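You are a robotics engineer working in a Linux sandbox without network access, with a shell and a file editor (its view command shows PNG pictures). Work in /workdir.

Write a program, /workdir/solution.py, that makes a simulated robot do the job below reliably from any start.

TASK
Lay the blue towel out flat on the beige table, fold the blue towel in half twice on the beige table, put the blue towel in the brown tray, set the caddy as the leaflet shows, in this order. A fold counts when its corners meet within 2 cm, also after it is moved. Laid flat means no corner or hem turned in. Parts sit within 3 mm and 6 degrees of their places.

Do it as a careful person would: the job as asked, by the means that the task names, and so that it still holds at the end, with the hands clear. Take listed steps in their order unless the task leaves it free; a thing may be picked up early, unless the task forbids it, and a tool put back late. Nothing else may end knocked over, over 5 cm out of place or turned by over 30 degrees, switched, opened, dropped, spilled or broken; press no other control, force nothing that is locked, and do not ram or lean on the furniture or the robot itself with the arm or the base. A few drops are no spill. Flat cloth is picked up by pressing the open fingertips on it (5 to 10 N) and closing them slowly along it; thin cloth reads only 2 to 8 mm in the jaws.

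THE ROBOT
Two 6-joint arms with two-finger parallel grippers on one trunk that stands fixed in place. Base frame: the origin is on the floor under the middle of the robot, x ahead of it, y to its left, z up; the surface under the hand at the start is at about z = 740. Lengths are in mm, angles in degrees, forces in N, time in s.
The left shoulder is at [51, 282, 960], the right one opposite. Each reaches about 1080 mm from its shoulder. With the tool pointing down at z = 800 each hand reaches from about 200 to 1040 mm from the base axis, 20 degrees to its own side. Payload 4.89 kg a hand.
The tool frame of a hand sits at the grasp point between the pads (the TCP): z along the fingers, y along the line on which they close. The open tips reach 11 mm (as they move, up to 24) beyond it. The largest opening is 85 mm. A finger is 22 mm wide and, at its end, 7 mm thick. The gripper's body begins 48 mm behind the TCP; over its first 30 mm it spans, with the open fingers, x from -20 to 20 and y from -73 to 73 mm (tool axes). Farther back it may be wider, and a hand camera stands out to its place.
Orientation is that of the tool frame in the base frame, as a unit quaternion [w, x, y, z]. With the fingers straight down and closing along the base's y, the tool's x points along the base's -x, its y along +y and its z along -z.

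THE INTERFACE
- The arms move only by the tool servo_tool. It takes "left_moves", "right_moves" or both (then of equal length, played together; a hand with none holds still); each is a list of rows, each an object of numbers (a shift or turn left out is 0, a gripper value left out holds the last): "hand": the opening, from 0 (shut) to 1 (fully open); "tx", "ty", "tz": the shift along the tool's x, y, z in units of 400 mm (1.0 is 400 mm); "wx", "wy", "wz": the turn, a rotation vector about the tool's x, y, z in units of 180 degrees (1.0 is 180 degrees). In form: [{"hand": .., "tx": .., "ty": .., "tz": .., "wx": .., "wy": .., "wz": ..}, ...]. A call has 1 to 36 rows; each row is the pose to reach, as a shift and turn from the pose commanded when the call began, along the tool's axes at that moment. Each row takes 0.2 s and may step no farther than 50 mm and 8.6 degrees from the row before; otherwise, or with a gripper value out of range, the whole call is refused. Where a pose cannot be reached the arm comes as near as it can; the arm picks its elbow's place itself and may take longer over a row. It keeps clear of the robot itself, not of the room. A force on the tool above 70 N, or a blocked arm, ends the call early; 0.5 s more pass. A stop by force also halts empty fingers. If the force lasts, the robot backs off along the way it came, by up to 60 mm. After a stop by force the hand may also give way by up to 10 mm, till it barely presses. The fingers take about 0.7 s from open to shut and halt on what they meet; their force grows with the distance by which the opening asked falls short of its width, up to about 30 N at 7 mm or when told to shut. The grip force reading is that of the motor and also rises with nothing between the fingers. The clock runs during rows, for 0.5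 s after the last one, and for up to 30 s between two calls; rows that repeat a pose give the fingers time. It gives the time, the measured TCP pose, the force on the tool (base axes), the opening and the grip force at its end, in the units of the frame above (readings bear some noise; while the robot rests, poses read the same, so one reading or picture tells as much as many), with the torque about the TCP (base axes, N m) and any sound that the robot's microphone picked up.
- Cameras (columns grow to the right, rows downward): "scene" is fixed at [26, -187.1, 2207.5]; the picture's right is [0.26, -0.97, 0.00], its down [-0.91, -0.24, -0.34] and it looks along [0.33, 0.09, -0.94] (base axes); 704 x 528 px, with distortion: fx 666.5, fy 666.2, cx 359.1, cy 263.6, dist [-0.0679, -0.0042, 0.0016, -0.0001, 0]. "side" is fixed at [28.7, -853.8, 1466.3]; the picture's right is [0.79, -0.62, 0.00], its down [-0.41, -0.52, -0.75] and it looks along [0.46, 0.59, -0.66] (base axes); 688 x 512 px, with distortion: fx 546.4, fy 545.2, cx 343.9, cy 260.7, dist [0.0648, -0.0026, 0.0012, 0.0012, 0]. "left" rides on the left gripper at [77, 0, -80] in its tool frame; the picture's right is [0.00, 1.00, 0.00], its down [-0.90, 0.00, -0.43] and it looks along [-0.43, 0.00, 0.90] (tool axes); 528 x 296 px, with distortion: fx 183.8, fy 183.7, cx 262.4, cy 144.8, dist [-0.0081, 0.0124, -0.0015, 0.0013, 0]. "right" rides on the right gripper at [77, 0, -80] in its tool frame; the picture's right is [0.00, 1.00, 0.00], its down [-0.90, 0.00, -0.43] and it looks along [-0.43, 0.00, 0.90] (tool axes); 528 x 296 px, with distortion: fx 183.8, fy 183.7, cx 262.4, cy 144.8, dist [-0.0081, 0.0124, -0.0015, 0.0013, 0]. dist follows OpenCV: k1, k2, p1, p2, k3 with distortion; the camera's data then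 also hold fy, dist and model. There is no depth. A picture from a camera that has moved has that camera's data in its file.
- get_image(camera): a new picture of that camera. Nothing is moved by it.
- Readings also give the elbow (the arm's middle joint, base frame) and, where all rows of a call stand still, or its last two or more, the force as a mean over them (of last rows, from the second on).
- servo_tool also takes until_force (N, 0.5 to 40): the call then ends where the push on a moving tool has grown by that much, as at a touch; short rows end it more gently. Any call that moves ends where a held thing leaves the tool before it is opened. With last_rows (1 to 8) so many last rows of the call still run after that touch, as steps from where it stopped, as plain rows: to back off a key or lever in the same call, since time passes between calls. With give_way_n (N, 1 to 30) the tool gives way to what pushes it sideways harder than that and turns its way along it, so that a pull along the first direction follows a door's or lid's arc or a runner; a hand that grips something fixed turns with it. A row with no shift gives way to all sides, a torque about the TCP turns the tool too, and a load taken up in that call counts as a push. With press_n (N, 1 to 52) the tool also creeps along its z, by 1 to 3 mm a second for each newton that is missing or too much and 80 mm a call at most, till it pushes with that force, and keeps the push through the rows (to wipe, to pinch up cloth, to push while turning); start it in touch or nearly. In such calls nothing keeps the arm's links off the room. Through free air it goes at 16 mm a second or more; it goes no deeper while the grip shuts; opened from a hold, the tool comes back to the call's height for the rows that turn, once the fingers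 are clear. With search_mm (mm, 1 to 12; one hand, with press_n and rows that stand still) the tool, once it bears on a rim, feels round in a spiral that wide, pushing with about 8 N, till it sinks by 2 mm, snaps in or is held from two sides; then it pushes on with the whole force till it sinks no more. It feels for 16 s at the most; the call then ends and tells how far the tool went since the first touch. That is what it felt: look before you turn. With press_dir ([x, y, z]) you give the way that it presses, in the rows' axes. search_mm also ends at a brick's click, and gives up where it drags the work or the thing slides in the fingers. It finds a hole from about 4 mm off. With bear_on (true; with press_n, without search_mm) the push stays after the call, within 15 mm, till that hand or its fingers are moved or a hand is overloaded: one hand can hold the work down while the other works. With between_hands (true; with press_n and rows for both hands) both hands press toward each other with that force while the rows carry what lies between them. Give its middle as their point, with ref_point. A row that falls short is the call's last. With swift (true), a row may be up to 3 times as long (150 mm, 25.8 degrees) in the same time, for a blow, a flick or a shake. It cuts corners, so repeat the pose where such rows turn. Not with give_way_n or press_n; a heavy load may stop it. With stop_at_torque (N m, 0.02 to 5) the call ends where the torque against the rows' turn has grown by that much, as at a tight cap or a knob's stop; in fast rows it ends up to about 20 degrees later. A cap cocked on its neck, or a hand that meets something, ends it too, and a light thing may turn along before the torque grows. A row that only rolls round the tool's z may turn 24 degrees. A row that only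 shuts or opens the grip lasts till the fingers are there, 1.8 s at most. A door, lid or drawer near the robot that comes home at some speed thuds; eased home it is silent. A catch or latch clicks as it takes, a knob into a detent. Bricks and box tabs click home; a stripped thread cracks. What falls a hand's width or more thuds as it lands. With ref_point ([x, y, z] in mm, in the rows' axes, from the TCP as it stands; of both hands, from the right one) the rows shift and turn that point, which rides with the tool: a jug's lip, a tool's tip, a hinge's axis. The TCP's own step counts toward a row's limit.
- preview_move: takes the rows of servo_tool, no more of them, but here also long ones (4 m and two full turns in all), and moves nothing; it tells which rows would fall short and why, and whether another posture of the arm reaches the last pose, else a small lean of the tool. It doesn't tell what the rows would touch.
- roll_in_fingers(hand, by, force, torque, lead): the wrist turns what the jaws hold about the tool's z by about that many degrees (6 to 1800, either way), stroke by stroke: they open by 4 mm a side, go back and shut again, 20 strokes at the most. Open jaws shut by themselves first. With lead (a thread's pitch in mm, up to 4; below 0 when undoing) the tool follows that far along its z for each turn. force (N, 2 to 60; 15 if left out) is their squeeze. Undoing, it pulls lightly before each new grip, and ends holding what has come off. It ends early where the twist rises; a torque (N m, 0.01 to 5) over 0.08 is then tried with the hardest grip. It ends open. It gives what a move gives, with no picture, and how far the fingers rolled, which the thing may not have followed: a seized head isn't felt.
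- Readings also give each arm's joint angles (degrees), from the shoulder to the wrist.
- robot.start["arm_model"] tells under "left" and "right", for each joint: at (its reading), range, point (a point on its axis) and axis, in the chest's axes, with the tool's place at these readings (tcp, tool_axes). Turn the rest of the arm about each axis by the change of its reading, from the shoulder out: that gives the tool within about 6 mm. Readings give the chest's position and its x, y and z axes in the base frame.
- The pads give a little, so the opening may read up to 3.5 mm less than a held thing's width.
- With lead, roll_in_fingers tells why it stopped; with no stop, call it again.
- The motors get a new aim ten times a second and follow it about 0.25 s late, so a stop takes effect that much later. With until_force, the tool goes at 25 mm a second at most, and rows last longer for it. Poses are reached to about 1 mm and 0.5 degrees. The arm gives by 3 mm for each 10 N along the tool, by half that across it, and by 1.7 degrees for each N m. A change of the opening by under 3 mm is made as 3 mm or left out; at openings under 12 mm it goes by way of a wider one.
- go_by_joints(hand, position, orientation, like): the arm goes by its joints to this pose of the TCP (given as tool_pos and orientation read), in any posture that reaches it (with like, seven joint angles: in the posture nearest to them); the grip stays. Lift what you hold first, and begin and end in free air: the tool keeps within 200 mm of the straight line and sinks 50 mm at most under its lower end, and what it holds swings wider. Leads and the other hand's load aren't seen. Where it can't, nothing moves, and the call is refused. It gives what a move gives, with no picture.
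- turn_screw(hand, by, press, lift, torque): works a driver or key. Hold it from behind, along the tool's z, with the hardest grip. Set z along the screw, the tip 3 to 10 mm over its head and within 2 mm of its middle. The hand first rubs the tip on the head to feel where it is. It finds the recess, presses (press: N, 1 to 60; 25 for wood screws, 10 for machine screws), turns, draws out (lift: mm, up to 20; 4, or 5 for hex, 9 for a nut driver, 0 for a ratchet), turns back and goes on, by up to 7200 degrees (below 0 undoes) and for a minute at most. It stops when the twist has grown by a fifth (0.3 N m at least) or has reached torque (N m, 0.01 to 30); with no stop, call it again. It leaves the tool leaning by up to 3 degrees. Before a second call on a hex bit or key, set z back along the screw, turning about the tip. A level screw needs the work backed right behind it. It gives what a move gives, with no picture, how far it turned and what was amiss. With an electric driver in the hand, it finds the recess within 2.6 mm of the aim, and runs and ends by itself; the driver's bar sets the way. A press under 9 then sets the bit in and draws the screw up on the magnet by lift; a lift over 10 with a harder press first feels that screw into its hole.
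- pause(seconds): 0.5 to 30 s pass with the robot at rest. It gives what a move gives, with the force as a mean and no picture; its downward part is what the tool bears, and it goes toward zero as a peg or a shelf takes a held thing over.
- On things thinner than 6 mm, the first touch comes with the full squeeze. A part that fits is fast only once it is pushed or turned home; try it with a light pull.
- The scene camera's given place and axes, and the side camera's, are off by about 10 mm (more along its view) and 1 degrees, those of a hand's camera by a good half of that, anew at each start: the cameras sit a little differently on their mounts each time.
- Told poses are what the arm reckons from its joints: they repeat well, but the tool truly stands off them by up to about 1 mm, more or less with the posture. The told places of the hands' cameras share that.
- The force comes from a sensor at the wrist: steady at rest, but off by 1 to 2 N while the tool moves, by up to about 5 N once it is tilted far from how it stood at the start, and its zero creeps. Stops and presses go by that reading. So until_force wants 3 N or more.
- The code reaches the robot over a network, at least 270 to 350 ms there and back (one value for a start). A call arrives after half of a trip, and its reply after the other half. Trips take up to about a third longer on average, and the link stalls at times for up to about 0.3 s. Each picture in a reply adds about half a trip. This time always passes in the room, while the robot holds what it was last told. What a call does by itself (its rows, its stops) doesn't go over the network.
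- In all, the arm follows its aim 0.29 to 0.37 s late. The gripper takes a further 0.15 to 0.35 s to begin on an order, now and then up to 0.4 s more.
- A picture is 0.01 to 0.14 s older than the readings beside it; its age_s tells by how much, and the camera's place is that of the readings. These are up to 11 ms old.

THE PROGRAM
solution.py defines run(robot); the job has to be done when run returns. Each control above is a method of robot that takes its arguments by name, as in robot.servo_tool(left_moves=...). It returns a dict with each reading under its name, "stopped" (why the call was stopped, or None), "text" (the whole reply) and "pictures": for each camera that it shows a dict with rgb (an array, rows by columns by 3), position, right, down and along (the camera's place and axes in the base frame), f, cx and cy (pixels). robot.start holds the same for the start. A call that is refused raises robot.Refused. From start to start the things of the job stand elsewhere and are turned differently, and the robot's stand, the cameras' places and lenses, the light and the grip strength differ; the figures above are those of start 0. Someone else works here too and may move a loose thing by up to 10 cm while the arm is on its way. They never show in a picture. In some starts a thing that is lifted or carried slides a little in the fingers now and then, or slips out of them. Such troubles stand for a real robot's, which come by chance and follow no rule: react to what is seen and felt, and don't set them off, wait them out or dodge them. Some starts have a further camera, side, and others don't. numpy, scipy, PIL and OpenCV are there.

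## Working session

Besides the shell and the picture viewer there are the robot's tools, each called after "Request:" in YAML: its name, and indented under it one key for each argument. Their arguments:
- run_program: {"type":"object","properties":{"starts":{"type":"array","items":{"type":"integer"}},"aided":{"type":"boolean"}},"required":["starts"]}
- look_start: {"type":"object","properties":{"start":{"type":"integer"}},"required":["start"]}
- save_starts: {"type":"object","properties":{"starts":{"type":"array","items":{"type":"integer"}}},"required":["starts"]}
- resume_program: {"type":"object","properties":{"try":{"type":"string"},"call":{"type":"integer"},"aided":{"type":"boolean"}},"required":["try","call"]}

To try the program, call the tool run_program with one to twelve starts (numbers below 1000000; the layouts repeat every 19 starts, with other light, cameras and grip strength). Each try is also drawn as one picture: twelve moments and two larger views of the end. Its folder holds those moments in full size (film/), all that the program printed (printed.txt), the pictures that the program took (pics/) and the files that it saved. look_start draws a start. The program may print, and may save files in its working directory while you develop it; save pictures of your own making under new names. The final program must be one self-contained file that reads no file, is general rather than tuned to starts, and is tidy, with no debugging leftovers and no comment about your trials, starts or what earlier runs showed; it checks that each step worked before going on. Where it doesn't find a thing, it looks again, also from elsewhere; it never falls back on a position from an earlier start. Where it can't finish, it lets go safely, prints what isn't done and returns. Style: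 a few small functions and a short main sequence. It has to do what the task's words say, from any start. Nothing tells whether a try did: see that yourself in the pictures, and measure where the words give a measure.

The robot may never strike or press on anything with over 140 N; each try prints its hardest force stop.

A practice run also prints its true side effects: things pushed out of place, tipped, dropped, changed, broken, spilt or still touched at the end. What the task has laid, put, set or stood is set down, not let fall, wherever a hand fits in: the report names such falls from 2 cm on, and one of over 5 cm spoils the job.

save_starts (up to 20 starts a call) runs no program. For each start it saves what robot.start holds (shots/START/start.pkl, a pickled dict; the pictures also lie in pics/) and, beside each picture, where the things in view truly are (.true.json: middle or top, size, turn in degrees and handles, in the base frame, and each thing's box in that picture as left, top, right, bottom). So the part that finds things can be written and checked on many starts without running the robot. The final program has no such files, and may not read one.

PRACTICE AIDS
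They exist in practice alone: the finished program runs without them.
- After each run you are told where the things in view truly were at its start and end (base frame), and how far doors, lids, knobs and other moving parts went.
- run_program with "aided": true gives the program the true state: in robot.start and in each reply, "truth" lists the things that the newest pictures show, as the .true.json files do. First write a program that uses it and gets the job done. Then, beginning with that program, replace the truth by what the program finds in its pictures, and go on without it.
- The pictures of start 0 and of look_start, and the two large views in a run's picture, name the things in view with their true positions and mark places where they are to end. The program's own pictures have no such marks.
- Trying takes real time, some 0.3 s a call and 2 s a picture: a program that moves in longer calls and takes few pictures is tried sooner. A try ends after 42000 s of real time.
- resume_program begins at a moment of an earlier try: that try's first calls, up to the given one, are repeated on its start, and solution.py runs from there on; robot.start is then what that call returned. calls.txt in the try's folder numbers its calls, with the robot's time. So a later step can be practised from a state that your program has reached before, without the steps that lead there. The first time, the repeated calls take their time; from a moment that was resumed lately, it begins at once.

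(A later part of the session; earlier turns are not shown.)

```bash
cd /workdir; wc -l src/*.py exp/*.py; cat mkall.sh
```

```text
   188 src/base.py
    38 src/calib.py
    38 src/calib_klt.py
   100 src/cloth.py
    58 src/dev.py
   168 src/fold.py
   215 src/parts.py
   141 src/room.py
   128 src/shapes.py
   228 src/towel.py
   104 src/view.py
    42 src/view_old.py
    41 exp/big.py
   102 exp/common.py
    39 exp/e1.py
    72 exp/e10.py
    60 exp/e11.py
    34 exp/e2.py
    43 exp/e3.py
    33 exp/e4.py
    51 exp/e5.py
    32 exp/e6.py
    30 exp/e7.py
    11 exp/e8.py
    11 exp/e9.py
    14 exp/r.py
    13 exp/states.py
  2034 total
#!/bin/bash
cd /workdir && ./mk.sh src/base.py src/view.py src/shapes.py src/room.py src/parts.py src/cloth.py src/towel.py $(ls src/fold.py 2>/dev/null) src/dev.py "$@"
```

```bash
cd /workdir; cat src/base.py
```

```text
import contextlib
import copy
import itertools
import math
from collections import namedtuple

import cv2
import numpy as np
from scipy import ndimage, optimize
from scipy.spatial.transform import Rotation

HANDS = ("left", "right")
SIDE = {"left": 1, "right": -1}
OTHER = {"left": "right", "right": "left"}
ARM_BASE = {"left": np.array([60.0, 420.0]), "right": np.array([60.0, -420.0])}
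UP = np.array([0.0, 0.0, 1.0])
TABLE_Z = 740.0
OPEN = 85.0
NEAREST = 285.0


class Trouble(Exception):
    """A step that could not be done."""


# ---------------------------------------------------------------- geometry

def size(v):
    return float(np.linalg.norm(v))


def unit(v):
    return np.asarray(v, float) / max(size(v), 1e-9)


def at(xy, z):
    return np.array([xy[0], xy[1], z], float)


def lifted(places, z):
    return np.concatenate([places, np.full_like(places[..., :1], z)], -1)


def heading(v):
    return math.degrees(math.atan2(v[1], v[0]))


def along(angle):
    return np.array([math.cos(math.radians(angle)), math.sin(math.radians(angle))])


def across(v):
    return np.array([-v[1], v[0]])


def wrap(angle, period=360.0):
    return (angle + period / 2) % period - period / 2


def rotation(degrees):
    return Rotation.from_rotvec(np.radians(degrees)).as_matrix()


def tool_axes(yaw, lean):
    """Fingers down, turned by yaw, then swung so that the tips lean along the level vector lean (degrees)."""
    return rotation([lean[1], -lean[0], 0]) @ rotation(UP * yaw) @ np.diag([-1.0, 1.0, -1.0])


def tip_reach(width):
    """How far the fingertips stand beyond the TCP at this opening."""
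    return 24.0 - 57.15 + math.sqrt(57.15 ** 2 - (width / 2 - 5.5) ** 2)


def bearing(hand, point):
    return heading(np.asarray(point[:2]) - ARM_BASE[hand])


def distance(hand, point):
    return size(np.asarray(point[:2]) - ARM_BASE[hand])


def lean_to_reach(hand, point):
    """The least lean with which the arm reaches this point: outward if it is far, inward if it is very near."""
    if distance(hand, point) < NEAREST:
        return along(bearing(hand, point)) * math.degrees((distance(hand, point) - NEAREST) / 242)
    for lean in range(0, 76, 3):
        cos, sin = along(lean)
        out = math.sqrt(max((distance(hand, point) - 242 * sin) ** 2 - 127 ** 2, 0)) - 100 * cos
        if math.hypot(out, point[2] + 242 * cos - 100 * sin - 960) < 795:
            break
    return along(bearing(hand, point)) * lean


# ---------------------------------------------------------------- motion

Pose = namedtuple("Pose", "pos yaw lean width", defaults=(None,) * 4)


class Rig:
    """The robot, moved by poses in the base frame. A pose's fields left as None keep their value."""

    def __init__(self, robot):
        self.robot = robot
        self.state = dict(robot.start)
        self.aim = {h: Pose(yaw=0.0, width=OPEN) for h in HANDS}
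        self.aim = {h: self.commanded(h) for h in HANDS}

    def position(self, hand):
        return np.array(self.state[hand + "_tool_pos"], float)

    def axes(self, hand):
        return Rotation.from_quat(np.roll(self.state[hand + "_orientation"], -1)).as_matrix()

    def width(self, hand):
        return self.state[hand + "_gripper_width"]

    def force(self, hand):
        return np.array(self.state[hand + "_contact_force"], float)

    def commanded(self, hand):
        """The pose that the motors aim at: the measured one, less what the arm gives under load."""
        axes, last = self.axes(hand), self.aim[hand]
        push = axes.T @ self.force(hand)
        give = axes @ (push * (0.15, 0.15, 0.3)) * (size(push) > 3)
        lean = unit(axes[:2, 2]) * math.degrees(math.atan2(size(axes[:2, 2]), -axes[2, 2]))
        yaw = heading(rotation([-lean[1], lean[0], 0]) @ -axes[:, 0])
        return Pose(self.position(hand) - give, last.yaw + wrap(yaw - last.yaw), lean, last.width)

    def legs(self, hand, poses):
        chain = [self.aim[hand]]
        for pose in poses:
            chain.append(Pose(*(old if new is None else np.array(new, float) for old, new in zip(chain[-1], pose))))
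        return list(zip(chain, chain[1:]))

    def rows(self, hand, steps):
        origin, axes = self.commanded(hand).pos, self.axes(hand)
        rows = []
        for step in steps:
            shift = axes.T @ (step.pos - origin) / 400
            spin = Rotation.from_matrix(axes.T @ tool_axes(step.yaw, step.lean)).as_rotvec() / math.pi
            values = [*shift, *spin, np.clip(step.width / OPEN, 0, 1)]
            rows.append(dict(zip(("tx", "ty", "tz", "wx", "wy", "wz", "hand"), map(float, values))))
        return rows

    def move(self, paths, speed=210.0, jaw_speed=500.0, hold=0, **options):
        """Take the hands through their lists of poses together. Returns why they fell short, or None."""
        legs = {h: self.legs(h, poses) for h, poses in paths.items()}
        counts = [max(row_count(a, b, speed, jaw_speed) for a, b in group) for group in zip(*legs.values())]
        steps = {h: [Pose(*(x + (y - x) * k / n for x, y in zip(a, b))) for (a, b), n in zip(legs[h], counts) for k in range(1, n + 1)]
                 for h in legs}
        for first in range(0, sum(counts) + hold, 36):
            part = {h: (s + s[-1:] * hold)[first:first + 36] for h, s in steps.items()}
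            self.state.update(self.robot.servo_tool(**{h + "_moves": self.rows(h, s) for h, s in part.items()}, **options))
            why = self.settle({h: s[-1] for h, s in part.items()}, "press_n" in options)
            if why:
                return why
        return None

    def settle(self, goals, pressed):
        """Note where the hands stand after a call, and tell why if that is not at their goals."""
        why = self.state["stopped"]
        for hand in HANDS:
            goal = self.aim[hand] = goals.get(hand, self.aim[hand])
            true = self.commanded(hand)
            short = size(true.pos - goal.pos) > 7 or size([true.yaw - goal.yaw, *(true.lean - goal.lean)]) > 3
            if short or hand in goals and (pressed or self.state["stopped"]):
                self.aim[hand] = true._replace(yaw=wrap(true.yaw))
            if short and hand in goals and not pressed:
                why = why or f"the {hand} arm fell short"
        return why

    def reach(self, paths, **options):
        """Move through free air, where falling short is a trouble."""
        why = self.move(paths, **options)
        if why:
            raise Trouble(why)

    def go(self, hand, pos=None, yaw=None, lean=None, width=None, **options):
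        return self.move({hand: [Pose(pos, yaw, lean, width)]}, **options)

    def picture(self, camera):
        self.state.update(self.robot.get_image(camera=camera))
        return self.state["pictures"][camera]


def row_count(a, b, speed, jaw_speed):
    swing = size([b.yaw - a.yaw, size(b.lean - a.lean)])
    return max(1, math.ceil(max(size(b.pos - a.pos) / speed, swing / 36, abs(b.width - a.width) / jaw_speed) / 0.2 - 1e-6))
```

```bash
cd /workdir; cat src/view.py src/room.py src/cloth.py
```

```text
# ---------------------------------------------------------------- pictures

# Colours as log(red / green) and log(blue / green), counted from the table's own beige.
TINTS = [("beige", 0, 0), ("white", -0.055, 0.10), ("white", -0.09, 0.19), ("teal", -0.24, 0.11), ("teal", -0.45, 0.16),
         ("brown", 0.21, -0.14), ("brown", 0.18, 0), ("pink", 0.18, 0.19), ("blue", -0.30, 0.40), ("blue", -0.55, 0.58)]


def paint(rgb):
    """A mask for each colour of the job's things. The blur round teal and blue things doesn't count as white."""
    light = np.log(cv2.GaussianBlur(rgb.astype(np.float32), (0, 0), 0.8) + 2)
    tint = light[..., ::2] - light[..., 1:2]
    weight = np.exp(-(((tint - (0.12, -0.26)) / (0.14, 0.10)) ** 2).sum(-1) + light[..., 1])
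    counts = np.histogram2d(*tint.reshape(-1, 2).T, 100, [(-0.5, 0.5)] * 2, weights=weight.ravel())[0]
    peak = np.array(np.unravel_index(ndimage.gaussian_filter(counts, 1).argmax(), counts.shape)) / 100 - 0.495
    table = np.abs(tint - peak).max(-1) < 0.03
    tint -= tint[table].mean(0)
    nearest = np.argmin([(tint[..., 0] - a) ** 2 + (tint[..., 1] - b) ** 2 for _, a, b in TINTS], 0)
    shade = light.max(-1) - np.median(light[table].max(-1))
    masks = {name: np.isin(nearest, [k for k, t in enumerate(TINTS) if t[0] == name]) for name, _, _ in TINTS}
    masks = {name: mask & (shade > (-0.9 if name in ("beige", "white", "pink") else -1.7)) for name, mask in masks.items()}
    masks["white"] &= ~ndimage.binary_dilation(ndimage.binary_opening(masks["teal"] | masks["blue"]), iterations=3)
    return masks


class Chart:
    """A level square of the room as a picture: rows run along x, columns along y."""

    def __init__(self, centre, half, step):
        self.corner, self.step = np.asarray(centre[:2], float) - half, step
        self.grid = self.place(np.moveaxis(np.indices((int(2 * half / step) + 1,) * 2), 0, -1))

    def place(self, cells):
        return self.corner + np.asarray(cells) * self.step

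    def cell(self, places):
        return (np.asarray(places)[..., :2] - self.corner) / self.step

    def read(self, image, places):
        return sample(image, self.cell(places)[..., ::-1])

    def outline(self, mask):
        rims = cv2.findContours(mask.astype(np.uint8), cv2.RETR_EXTERNAL, cv2.CHAIN_APPROX_NONE)[0]
        return self.place(max(rims, key=len)[:, 0, ::-1])


def sample(image, pixels):
    """The image's values at these (column, row) places; 0 outside it."""
    return ndimage.map_coordinates(image, np.moveaxis(pixels, -1, 0)[::-1], output=float, order=1)


class View:
    """A picture with its camera, to go between pixels and the base frame. For a hand's camera, jaws is the opening."""

    def __init__(self, picture, jaws=None):
        self.rgb = picture["rgb"]
        self.masks, self.distances = paint(self.rgb), {}
        self.clear = np.pad(np.ones(np.subtract(self.rgb.shape[:2], 6), np.float32), 3)
        if jaws is not None:
            finger = int(268 - 0.62 * jaws)
            self.clear[160:, :finger] = self.clear[160:, -finger:] = self.clear[280:] = 0
        self.origin = np.array(picture["position"], float)
        self.axes = Rotation.from_matrix(np.array([picture[k] for k in ("right", "down", "along")]).T).as_matrix()
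        self.lens = np.array([[picture["f"], 0, picture["cx"]], [0, picture.get("fy", picture["f"]), picture["cy"]], [0, 0, 1.0]])
        self.dist = np.array(picture.get("dist", np.zeros(5)), float)

    def mounted(self, error):
        """This view with the camera shifted (mm) and turned (degrees) along its own axes."""
        view = copy.copy(self)
        view.origin, view.axes = self.origin + self.axes @ error[:3], self.axes @ rotation(error[3:])
        return view

    def pixels(self, points):
        q = (np.asarray(points, float) - self.origin) @ self.axes
        depth = np.maximum(q[..., 2], 1e-3)
        x, y = np.clip(q[..., 0] / depth, -1.8, 1.8), np.clip(q[..., 1] / depth, -1.8, 1.8)
        k1, k2, p1, p2, k3 = self.dist
        r2 = x * x + y * y
        radial = 1 + r2 * (k1 + r2 * (k2 + r2 * k3))
        u = x * radial + 2 * p1 * x * y + p2 * (r2 + 2 * x * x)
        v = y * radial + p1 * (r2 + 2 * y * y) + 2 * p2 * x * y
        return np.stack([u, v], -1) * np.diag(self.lens)[:2] + self.lens[:2, 2]

    def rays(self, pixels):
        flat = cv2.undistortPoints(np.asarray(pixels, float).reshape(-1, 1, 2), self.lens, self.dist)[:, 0]
        rays = np.c_[flat, np.ones(len(flat))] @ self.axes.T
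        return rays / np.linalg.norm(rays, axis=1, keepdims=True)

    def on_level(self, pixels, z):
        rays = self.rays(pixels)
        return (self.origin + rays * ((z - self.origin[2]) / np.minimum(rays[:, 2:], -0.01)))[:, :2]

    def plan(self, image, chart, z):
        """What this image shows of the chart's places at height z."""
        return sample(image * self.clear, self.pixels(lifted(chart.grid, z)))

    def edges(self, colour):
        """Each pixel's distance from the patches of this colour, below 0 within them."""
        if colour not in self.distances:
            mask = ndimage.binary_fill_holes(cv2.medianBlur(self.masks[colour].astype(np.uint8), 3))
            signed = np.where(mask, 0.5 - ndimage.distance_transform_edt(mask), ndimage.distance_transform_edt(~mask) - 0.5)
            self.distances[colour] = cv2.GaussianBlur(signed, (0, 0), 0.8)
        return self.distances[colour]


# ---------------------------------------------------------------- the room

TRAVEL_Z = 900.0
TOWEL_WIDTH, TOWEL_LENGTH = 270.0, 455.0
PARTS = (MUG, JAR, LID, DISH, SOAP)


def stance(hand, place, z, yaw=None, width=None):
    return Pose(at(place, z), yaw, lean_to_reach(hand, at(place, z)), width)


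def in_reach(hand, place, least=360, most=780):
    return ARM_BASE[hand] + along(bearing(hand, place)) * np.clip(distance(hand, place), least, most)


def table_corners(view):
    """The least and the greatest x and y of the table top in a view."""
    chart = Chart((700, 0), 1100, 5.0)
    top = ndimage.binary_opening(view.plan(view.masks["beige"], chart, TABLE_Z) > 0.5, iterations=4)
    labels = ndimage.label(ndimage.binary_dilation(top, iterations=10))[0]
    if top.sum() < 4000:
        raise Trouble("the table is not in view")
    return np.percentile(chart.grid[top & (labels == np.bincount(labels[top]).argmax())], [0.3, 99.7], axis=0)


class Room:
    """The robot and what it has found out about the table."""

    def __init__(self, robot):
        self.rig = Rig(robot)
        self.mounts = {hand: np.zeros(6) for hand in HANDS}
        self.poses, self.feet = {}, dict.fromkeys((CADDY, TRAY, *PARTS), TABLE_Z)
        self.table = self.zone = self.hem_corner = None

    def look(self, hand):
        return View(self.rig.picture(hand), self.rig.width(hand)).mounted(self.mounts[hand])

    def travel(self, hand, place, z, yaw=None, width=None):
        """Take an empty hand over the things on the table to a new place."""
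        here = self.rig.aim[hand].pos
        path = [Pose(at(here, TRAVEL_Z))] * int(here[2] < TRAVEL_Z - 10)
        path += [stance(hand, place, max(z, TRAVEL_Z), yaw, width)] + [stance(hand, place, z)] * int(z < TRAVEL_Z)
        self.rig.reach({hand: path}, hold=1)

    def look_from(self, hand, place, z, yaw=0.0):
        self.travel(hand, place, z, yaw, OPEN)
        return self.look(hand)

    def nearer_hand(self, *places):
        return min(HANDS, key=lambda hand: max(distance(hand, place) for place in places))

    def post(self, hand):
        """Where a hand overlooks its own side of the table."""
        return in_reach(hand, (self.table[0, 0] + 170, self.table[:, 1].mean() + SIDE[hand] * 380))

    def stand_by(self, hand):
        """Take a hand out of the other one's way."""
        place = in_reach(hand, (430, self.table[:, 1].mean() + SIDE[hand] * 530), 330)
        if size(self.rig.aim[hand].pos - at(place, 1050)) > 20:
            self.travel(hand, place, 1050, 0.0)

    def overviews(self, hand):
        """Views of this hand's side of the table, from one place after another."""
        for shift, yaw in (((0, 0), 0), ((60, 210), 0), ((-40, -150), -30), ((100, -260), 0), ((40, 60), 30)):
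            yield self.look_from(hand, in_reach(hand, self.post(hand) + np.multiply(shift, (1, SIDE[hand]))), 1100, yaw * SIDE[hand])

    def search(self, hand, shape):
        """Look for a thing all over the table."""
        views = []
        for view in self.overviews(hand):
            views.append(view)
            least = 0.85 if shape in PARTS and len(views) < 4 else 0.55
            pose = spot(views, shape, self.poses.get(shape, at(self.post(hand), 0)), 700, self.feet[shape], least)
            if pose is not None:
                return pose
        raise Trouble(f"the {shape.name} is not to be found")

    def locate(self, hand, shape, yaw, z=TRAVEL_Z):
        """Find a thing's exact pose from above it, and search for it if it is no longer there."""
        for _ in range(4):
            old = self.poses[shape]
            pose = spot([self.look_from(hand, old, z, yaw)], shape, old, 160, self.feet[shape])
            self.poses[shape] = self.search(hand, shape) if pose is None else pose
            if pose is not None and size(pose[:2] - old[:2]) < 25:
                return pose
        raise Trouble(f"the {shape.name} is not clearly seen")

    def calibrate(self, hand, shape, z):
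        """Find a thing and, by looking at it from all round, how the hand's camera sits."""
        for _ in range(3):
            pose = self.poses[shape] = self.search(hand, shape)
            views = [self.look(hand)]
            for yaw, rise, lean in ((-70, 0, 0), (-25, 110, 18), (20, 0, 0), (75, 50, 0)):
                place = pose[:2] + along(yaw) * (20 - 5 * lean)
                self.rig.move({hand: [Pose(at(place, z + rise), yaw, lean_to_reach(hand, at(place, z + rise)) + along(yaw) * lean)]}, hold=1)
                views.append(self.look(hand))
            error = mount_error(views, shape, pose)
            if error is not None:
                self.mounts[hand] = error
                return [view.mounted(error) for view in views]
        raise Trouble(f"the {hand} camera's views of the {shape.name} disagree")


def footprint(room, shape):
    return posed(shape.points, room.poses[shape], 0)[:, :2]


def gap_to(room, shape, place):
    """How far a place is from a thing; below 0 within it."""
    return -cv2.pointPolygonTest(cv2.convexHull(footprint(room, shape).astype(np.float32)), tuple(map(float, place)), True)


def survey(room):
    """Find the table and everything on it, and choose where the towel is to lie."""
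    room.table = table_corners(View(room.rig.picture("scene")))
    room.rig.move({hand: [Pose(at(room.rig.aim[hand].pos, 1100)), stance(hand, room.post(hand), 1100)] for hand in HANDS})
    views = room.calibrate("right", TRAY, 990)
    room.poses[TRAY] = spot(views, TRAY, room.poses[TRAY], 50, least=0)
    room.stand_by("right")
    views = room.calibrate("left", CADDY, 910)
    room.poses[CADDY] = facing_the_mug(views[3], spot(views, CADDY, room.poses[CADDY], 50, least=0))
    views += itertools.islice(room.overviews("left"), 3)
    for shape in PARTS:
        pose = spot(views, shape, at(room.post("left"), 0), 600)
        room.poses[shape] = room.search("left", shape) if pose is None else pose
    edge = table_corners(room.look_from("left", in_reach("left", room.post("left") - (110, 60)), 1100))
    room.table[0, 0], room.table[1, 1] = edge[0, 0], edge[1, 1]
    room.zone = towel_zone(room)


def nearest_x(y, half):
    """How near to the robot both hands get, fingers down, this far to either side of y."""
    return max(ARM_BASE[h][0] + math.sqrt(max(NEAREST ** 2 - (y + SIDE[h] * half - ARM_BASE[h][1]) ** 2, 0)) for h in HANDS)


def towel_zone(room):
    """The middle of the flat towel: between tray and caddy, and as near the robot as the arms can work."""
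    y = (footprint(room, TRAY)[:, 1].max() + footprint(room, CADDY)[:, 1].min()) / 2 + 8
    return np.array([max(room.table[0, 0] + 45, nearest_x(y, 200) - 30) + TOWEL_WIDTH / 2, y])


# ---------------------------------------------------------------- seeing the towel

# A pointed place of the towel's outline: where it is, which way the cloth lies, and the share of cloth around it.
Tip = namedtuple("Tip", "place inward share")


class Cloth:
    """The towel on the table, as one view shows it."""

    def __init__(self, room, view, z=TABLE_Z + 4):
        self.view, self.z, self.chart = view, z, Chart(room.zone, 620, 2.0)
        on_table = np.all((self.chart.grid > room.table[0] - 60) & (self.chart.grid < room.table[1] - 10), -1)
        labels = ndimage.label((view.plan(view.masks["blue"], self.chart, z) > 0.5) & on_table)[0]
        if np.count_nonzero(labels) < 300:
            raise Trouble("the towel is not in view")
        self.mask = ndimage.binary_fill_holes(labels == np.bincount(labels[labels > 0]).argmax())
        self.points, self.outline = self.chart.grid[self.mask], self.chart.outline(self.mask)
        self.margin = ndimage.distance_transform_edt(view.plan(view.clear, self.chart, z) > 0.99) * self.chart.step
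        self.whole = self.margin[self.mask].min() > 5
        self.middle = (self.points.min(0) + self.points.max(0)) / 2
        self.spread = len(self.points) * self.chart.step ** 2 / (TOWEL_WIDTH * TOWEL_LENGTH)

    def tips(self, bluntest=0.38):
        disc = cv2.getStructuringElement(cv2.MORPH_ELLIPSE, (27, 27))
        shares = self.chart.read(cv2.filter2D(self.mask.astype(float), -1, disc / disc.sum()), self.outline)
        shares += np.arange(len(shares)) * 1e-9
        pointed = (shares == ndimage.minimum_filter1d(shares, 41, mode="wrap")) & (shares < bluntest)
        pointed &= self.chart.read(self.margin, self.outline) > 20
        return [Tip(place, unit(self.points[np.linalg.norm(self.points - place, axis=1) < 50].mean(0) - place), share)
                for place, share in zip(self.outline[pointed], shares[pointed])]

    def tip_near(self, place):
        """The tip nearest to a place, or else the nearest place of the outline."""
        for places in ([tip.place for tip in self.tips(0.41)], self.outline):
            nearest = min(places, key=lambda other: size(other - place), default=place + 99)
            if size(nearest - place) < 35:
                return nearest
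        raise Trouble("the towel is no longer where it was")

    def box(self):
        """The corners of the least rectangle round the towel (near and far, each right and left) and its sides."""
        box = cv2.minAreaRect(self.outline.astype(np.float32))
        corners = cv2.boxPoints(box)
        right, left = (pair[pair[:, 0].argsort()] for pair in corners[corners[:, 1].argsort()].reshape(2, 2, 2))
        return np.stack([right, left], 1), np.sort(box[1]) + self.chart.step

    def fill(self):
        """The share of its box that the towel covers."""
        return self.spread * TOWEL_WIDTH * TOWEL_LENGTH / self.box()[1].prod()

    def corner(self, place, inwards):
        """The square corner that just holds the layers near a place; inwards are the two ways along its sides."""
        rim = self.outline[np.linalg.norm(self.outline - place, axis=1) < 45]
        if len(rim) < 15:
            raise Trouble("the towel shows no corner where one should be")
        return np.linalg.solve(inwards, np.percentile(rim @ np.transpose(inwards), 4, axis=0))

    def corners(self):
        """The towel's own corners, in the order of its box's."""
        box = self.box()[0]
        return np.array([[self.corner(box[i, k], sides_from(box, i, k)) for k in (0, 1)] for i in (0, 1)])

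    def edge_share(self, a, b):
        """How much of the way between two places shows a hem, as outline or as a dark line."""
        light = np.log(cv2.GaussianBlur(self.view.rgb[..., 2].astype(np.float32), (0, 0), 0.7) + 2)
        dark = self.view.plan(ndimage.grey_closing(light, 7) - light, self.chart, self.z)
        rim = ndimage.binary_dilation(self.mask, iterations=2) & ~ndimage.binary_erosion(self.mask, iterations=2)
        line = np.maximum(ndimage.maximum_filter(np.clip(dark / 0.15, 0, 1), 3) * self.mask, rim)
        s, offsets = np.linspace(0.05, 0.95, 60)[:, None, None], np.arange(-40, 41, 2.0)[:, None]
        total = np.zeros(len(offsets))
        for row in self.chart.read(line, a + (b - a) * s + across(unit(b - a)) * offsets):
            total = ndimage.maximum_filter1d(total, 3) + row
        return total.max() / len(s)


def sides_from(corners, i, k):
    """The ways from one corner along the towel's length and along its width."""
    return np.array([unit(corners[i, 1 - k] - corners[i, k]), unit(corners[1 - i, k] - corners[i, k])])


def see_towel(room, place, z, thickness=4):
    """Look at the whole towel from above, with the other hand out of the way."""
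    hand = room.nearer_hand(place)
    room.stand_by(OTHER[hand])
    for height in (z, z + 80, 1200, 1250):
        cloth = Cloth(room, room.look_from(hand, place, height), TABLE_Z + thickness)
        if cloth.whole:
            break
        place = cloth.middle
    return cloth


def lies_flat(cloth):
    """Whether the towel shows its full size, with all four corners and no hem turned in."""
    box, sides = cloth.box()
    gaps = [min((size(tip.place - corner) for tip in cloth.tips(0.40)), default=np.inf) for corner in box.reshape(4, 2)]
    print("FLAT?", sides, "%.3f" % cloth.spread, np.round(gaps), [round(t.share, 2) for t in cloth.tips(0.42)])
    return cloth.spread > 0.97 and max(gaps) < 30
```

```bash
cd /workdir; cat src/towel.py
```

```text
# ---------------------------------------------------------------- handling the towel

# How far inside the cloth's edge the inner finger stands for lifting, and the outer one outside it.
LIFT_DEPTH, OVERREACH = 42.0, 13.0
LAY_Z = TABLE_Z + 34
LAYER, MAX_TILT = 3.3, 24.0


def has_cloth(rig, hand):
    return rig.aim[hand].width < 1 and rig.width(hand) > 1.5


def haul(rig, paths, speed=150, **options):
    """Move hands that hold the towel through their lists of poses."""
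    why = rig.move(paths, speed=speed, **options)
    if not all(has_cloth(rig, hand) for hand in paths):
        raise Trouble("the towel slipped out of the fingers")
    if why and "until_force" not in options:
        raise Trouble(why)


def clearance(room, place):
    """How far a place is from the tray's wall, from the other things and from the table's front edge."""
    return min(abs(gap_to(room, TRAY, place) + 4) - 4, place[0] - room.table[0, 0] + 10,
               *(gap_to(room, shape, place) for shape in (CADDY, *PARTS)))


def can_pinch(room, hand, place, inward):
    """Whether the fingers get down on both sides of this place of the towel's edge."""
    fingers = place + np.outer(np.linspace(-OVERREACH - 4, LIFT_DEPTH + 4, 4), inward)
    return min(clearance(room, finger) for finger in fingers) > 13 and NEAREST - 30 < distance(hand, fingers.mean(0)) < 940


def pinch_yaw(inward, turn=0.0):
    """The yaw with which the jaws close along a direction, and which allows a later turn."""
    return min(wrap(heading(inward) + np.array([90, -90])), key=lambda yaw: max(abs(yaw), abs(yaw + turn)))


def fingertip_at(hand, point, side, width, tilt):
    """The pose that has the tip of the finger on this side at a point, with the fingers leaning by tilt."""
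    lean = tilt + lean_to_reach(hand, point + at(-4.2 * tilt, 24))
    return Pose(point - rotation([lean[1], -lean[0], 0]) @ at(side * width / 2, -tip_reach(width)), None, lean, width)


def astride(hand, place, inward, width, thickness):
    """The pose with the inner fingertip on a place of the cloth, and the outer one on the table beside it."""
    tilt = inward * min(math.degrees(thickness / (width + 7)), MAX_TILT)
    return fingertip_at(hand, at(place, TABLE_Z + thickness), inward, width, tilt)


def grasp_cloth(rig, hand, edge, inward, depth, layers=1):
    """Press the open fingertips down astride the cloth's edge, and draw the outer one up to the inner one."""
    first, *rest = (astride(hand, edge + inward * depth, inward, width, layers * LAYER)
                    for width in np.linspace(depth + OVERREACH, 6 + 6 * layers, 4))
    rig.reach({hand: [first._replace(pos=at(first.pos, 850)), Pose(first.pos + UP * 32)]})
    rig.go(hand, first.pos - UP * 12, speed=50, until_force=4)
    say(rig, "touch %.1f" % (rig.position(hand)[2] - first.pos[2]), [hand])
    rest = [pose._replace(pos=pose.pos + rig.aim[hand].pos - first.pos) for pose in rest]
    rig.move({hand: [*rest, Pose(width=0)]}, speed=22, press_n=7)
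    rig.go(hand, rig.position(hand) + UP * 12, speed=60)
    say(rig, "shut", [hand])
    if has_cloth(rig, hand) and rig.state[hand + "_grasp_force"] < 12:
        rig.move({hand: [Pose(width=3.3), Pose(width=0)]})
        say(rig, "again", [hand])
    peek(rig, "shut", hand)
    return has_cloth(rig, hand)


def pinch(room, hand, place, inward, yaw=None, depth=LIFT_DEPTH, layers=1, find=None):
    """Look closely at the towel's edge, and pinch it at the tip there, or at the place that find picks."""
    if not can_pinch(room, hand, place, inward):
        raise Trouble("there is no room for the fingers at the towel's edge")
    for _ in range(3):
        cloth = Cloth(room, room.look_from(hand, place, TRAVEL_Z, pinch_yaw(inward) if yaw is None else yaw), TABLE_Z + layers * LAYER)
        place = find(cloth) if find else cloth.tip_near(place)
        if grasp_cloth(room.rig, hand, place, inward, depth, layers):
            return place
        let_go(room.rig, {hand: -inward / 2})
        layers = max(layers, 1)
    raise Trouble("the fingers catch no cloth")


def let_go(rig, strokes):
    """Open the hands and stroke what they held outward, so that it falls flat."""
    rig.move({hand: [Pose(width=max(30, rig.width(hand) + 22))] for hand in strokes}, hold=1)
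    rig.move({hand: [stance(hand, rig.aim[hand].pos[:2] + way * 40, rig.aim[hand].pos[2] + rise) for rise in (12, 90)]
              for hand, way in strokes.items()}, speed=120)


def draw(room, hand, way):
    """Hoist the towel in one hand, and draw it along the table toward that hand's side through a list of (y, z)."""
    here = room.rig.aim[hand].pos
    lane = [stance(hand, in_reach(hand, room.zone + (-45, SIDE[hand] * y), 300, 960), z, 0) for y, z in way]
    haul(room.rig, {hand: [stance(hand, here, max(here[2], 900)), *lane]}, speed=180)


def lay_down(room, hand):
    """Lay the towel that hangs from one hand lengthwise on the table."""
    room.stand_by(OTHER[hand])
    draw(room, hand, ((-100, 1200), (-230, 1280), (-215, 1170), (0, 1075), (140, 950), (205, LAY_Z + 35)))
    let_go(room.rig, {hand: np.zeros(2)})


def put_down(room):
    """After a mishap: bring what the hands still hold back to the table, and take them away."""
    rig = room.rig
    for hand in sorted(HANDS, key=lambda hand: rig.aim[hand].pos[2]):
        if has_cloth(rig, hand) and rig.aim[hand].pos[2] > 850 and not has_cloth(rig, OTHER[hand]):
            with contextlib.suppress(Trouble):
                lay_down(room, hand)
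        rig.go(hand, width=50, hold=2)
    for hand in HANDS:
        with contextlib.suppress(Trouble):
            room.stand_by(hand)


def abreast(middle, span, way, yaws):
    """Paths for both hands, a span apart to either side of a middle, through a list of (x shift, z)."""
    return {hand: [stance(hand, middle + (x, SIDE[hand] * span / 2), z, yaws[hand]) for x, z in way] for hand in HANDS}


def stretch(room, yaws):
    """Raise the towel between both hands and draw it taut. Returns the hands' span."""
    rig = room.rig
    haul(rig, {hand: [stance(hand, rig.aim[hand].pos, max(rig.aim[hand].pos[2], 850))] for hand in HANDS})
    haul(rig, abreast(room.zone, 350, [(0, 1060)], yaws))
    haul(rig, abreast(room.zone, 560, [(0, 1060)], yaws), until_force=3)
    say(rig, "taut %.0f" % size(rig.position("left") - rig.position("right")))
    peek(rig, "taut")
    return size(rig.position("left") - rig.position("right"))


def lay_out(room, yaws, way=1):
    """Lay the towel down from both hands: flat if they hold a long hem, else doubled, with its corners showing."""
    span = stretch(room, yaws)
    if -70 < span - TOWEL_LENGTH < -15:
        path = [(way * x, z) for x, z in ((-170, 1055), (-130, 975), (70, 800), (110, LAY_Z))]
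        haul(room.rig, abreast(room.zone, span - 14, path, yaws))
        let_go(room.rig, {hand: unit((way, SIDE[hand] * 0.8)) for hand in HANDS})
    else:
        middle, span = room.zone + (0, 32), min(span - 40, 415)
        near = max(-110, nearest_x(middle[1], span / 2) - middle[0])
        haul(room.rig, abreast(middle, span, [(130, 1040), (100, 950), (near + 25, 810), (near, LAY_Z + 5)], yaws))
        let_go(room.rig, {hand: along(SIDE[hand] * 90) for hand in HANDS})


def take_any_tip(room, hand, cloth):
    """Pinch the towel at a sharp tip far from the hand's side, or else where it is broadest."""
    tips = [tip for tip in cloth.tips() if can_pinch(room, hand, tip.place, tip.inward)]
    if tips and room.hem_corner is not None and cloth.fill() > 0.8 and cloth.spread < 0.65:
        tip = min(tips, key=lambda tip: size(tip.place - room.hem_corner))
        print("TIP peel", tip, len(tips))
        pinch(room, hand, tip.place, tip.inward, layers=0)
        return
    if tips:
        tip = min(tips, key=lambda tip: tip.share + SIDE[hand] * tip.place[1] / 2000)
        print("TIP", tip, len(tips))
        pinch(room, hand, tip.place, tip.inward)
        return
    depth = ndimage.distance_transform_edt(cloth.mask)[cloth.mask] * cloth.chart.step
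    _, place = max(zip(depth[::20], cloth.points[::20]), key=lambda pair: min(pair[0], clearance(room, pair[1]) - 30))
    room.travel(hand, place, TRAVEL_Z, 0)
    if not grasp_cloth(room.rig, hand, place - (0, 14), along(90), LIFT_DEPTH):
        raise Trouble("the fingers catch no cloth")


def lay_from_tip(room, cloth):
    """Trail the towel from one hand and take its hindmost corner with the other. Returns whether both laid it down."""
    holder = room.nearer_hand(room.zone)
    taker, side = OTHER[holder], SIDE[holder]
    take_any_tip(room, holder, cloth)
    draw(room, holder, ((-190, 1150), (-230, 1310), (-215, 1275), (255, 1085)))
    peek(room.rig, "trailed")
    trailed = Cloth(room, room.look_from(taker, room.zone + (-45, -side * 100), 950))
    tip = min(trailed.tips(), key=lambda tip: side * tip.place[1], default=None)
    print("TRAILING", tip, tip and size(tip.place - room.rig.position(holder)[:2]))
    if tip is None or size(tip.place - room.rig.position(holder)[:2]) < 210:
        lay_down(room, holder)
        return False
    pinch(room, taker, tip.place, tip.inward)
    lay_out(room, dict.fromkeys(HANDS, 0))
    return True


def long_hem(room, cloth):
    """The two corners, right and left, of a long hem that lies on top; None if there is none to take."""
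    hems = []
    for right, left in itertools.combinations(sorted(cloth.tips(), key=lambda tip: tip.place[1]), 2):
        hem = left.place - right.place
        if -65 < size(hem) - TOWEL_LENGTH < 25 and abs(heading(hem) - 90) < 60:
            free = can_pinch(room, "right", right.place, right.inward) and can_pinch(room, "left", left.place, left.inward)
            shown = cloth.edge_share(right.place, left.place)
            print("HEM", right, left, round(size(hem)), round(shown, 2), free)
            if free and shown > 0.6:
                merit = shown - abs(size(hem) - TOWEL_LENGTH) / 300 - right.share - left.share
                hems.append((merit, {"right": right, "left": left}))
    return max(hems, key=lambda hem: hem[0], default=(0, None))[1]


def lay_from_hem(room, cloth, hem):
    """Lift the towel by the corners of a long hem, and draw it out flat behind them."""
    edge = hem["left"].place - hem["right"].place
    turn = 90 - heading(edge)
    for hand in HANDS:
        pinch(room, hand, hem[hand].place, hem[hand].inward, pinch_yaw(hem[hand].inward, turn))
    way = np.sign((cloth.points.mean(0) - hem["left"].place) @ across(edge))
    lay_out(room, {hand: room.rig.aim[hand].yaw + turn for hand in HANDS}, way)


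def lay_flat(room):
    """Spread the towel till it is seen to lie flat and free. Returns its corners."""
    doubled = False
    for _ in range(ATTEMPTS):
        try:
            cloth = see_towel(room, room.zone, 1120)
            if lies_flat(cloth) and min(clearance(room, corner) for corner in cloth.corners().reshape(4, 2)) > 3:
                return cloth.corners()
            hem, doubled = long_hem(room, cloth) if doubled or cloth.spread > 0.75 else None, False
            if hem:
                lay_from_hem(room, cloth, hem)
            else:
                doubled = lay_from_tip(room, cloth)
        except Trouble:
            put_down(room)
    raise Trouble("the towel could not be laid flat")
ATTEMPTS = 10
```

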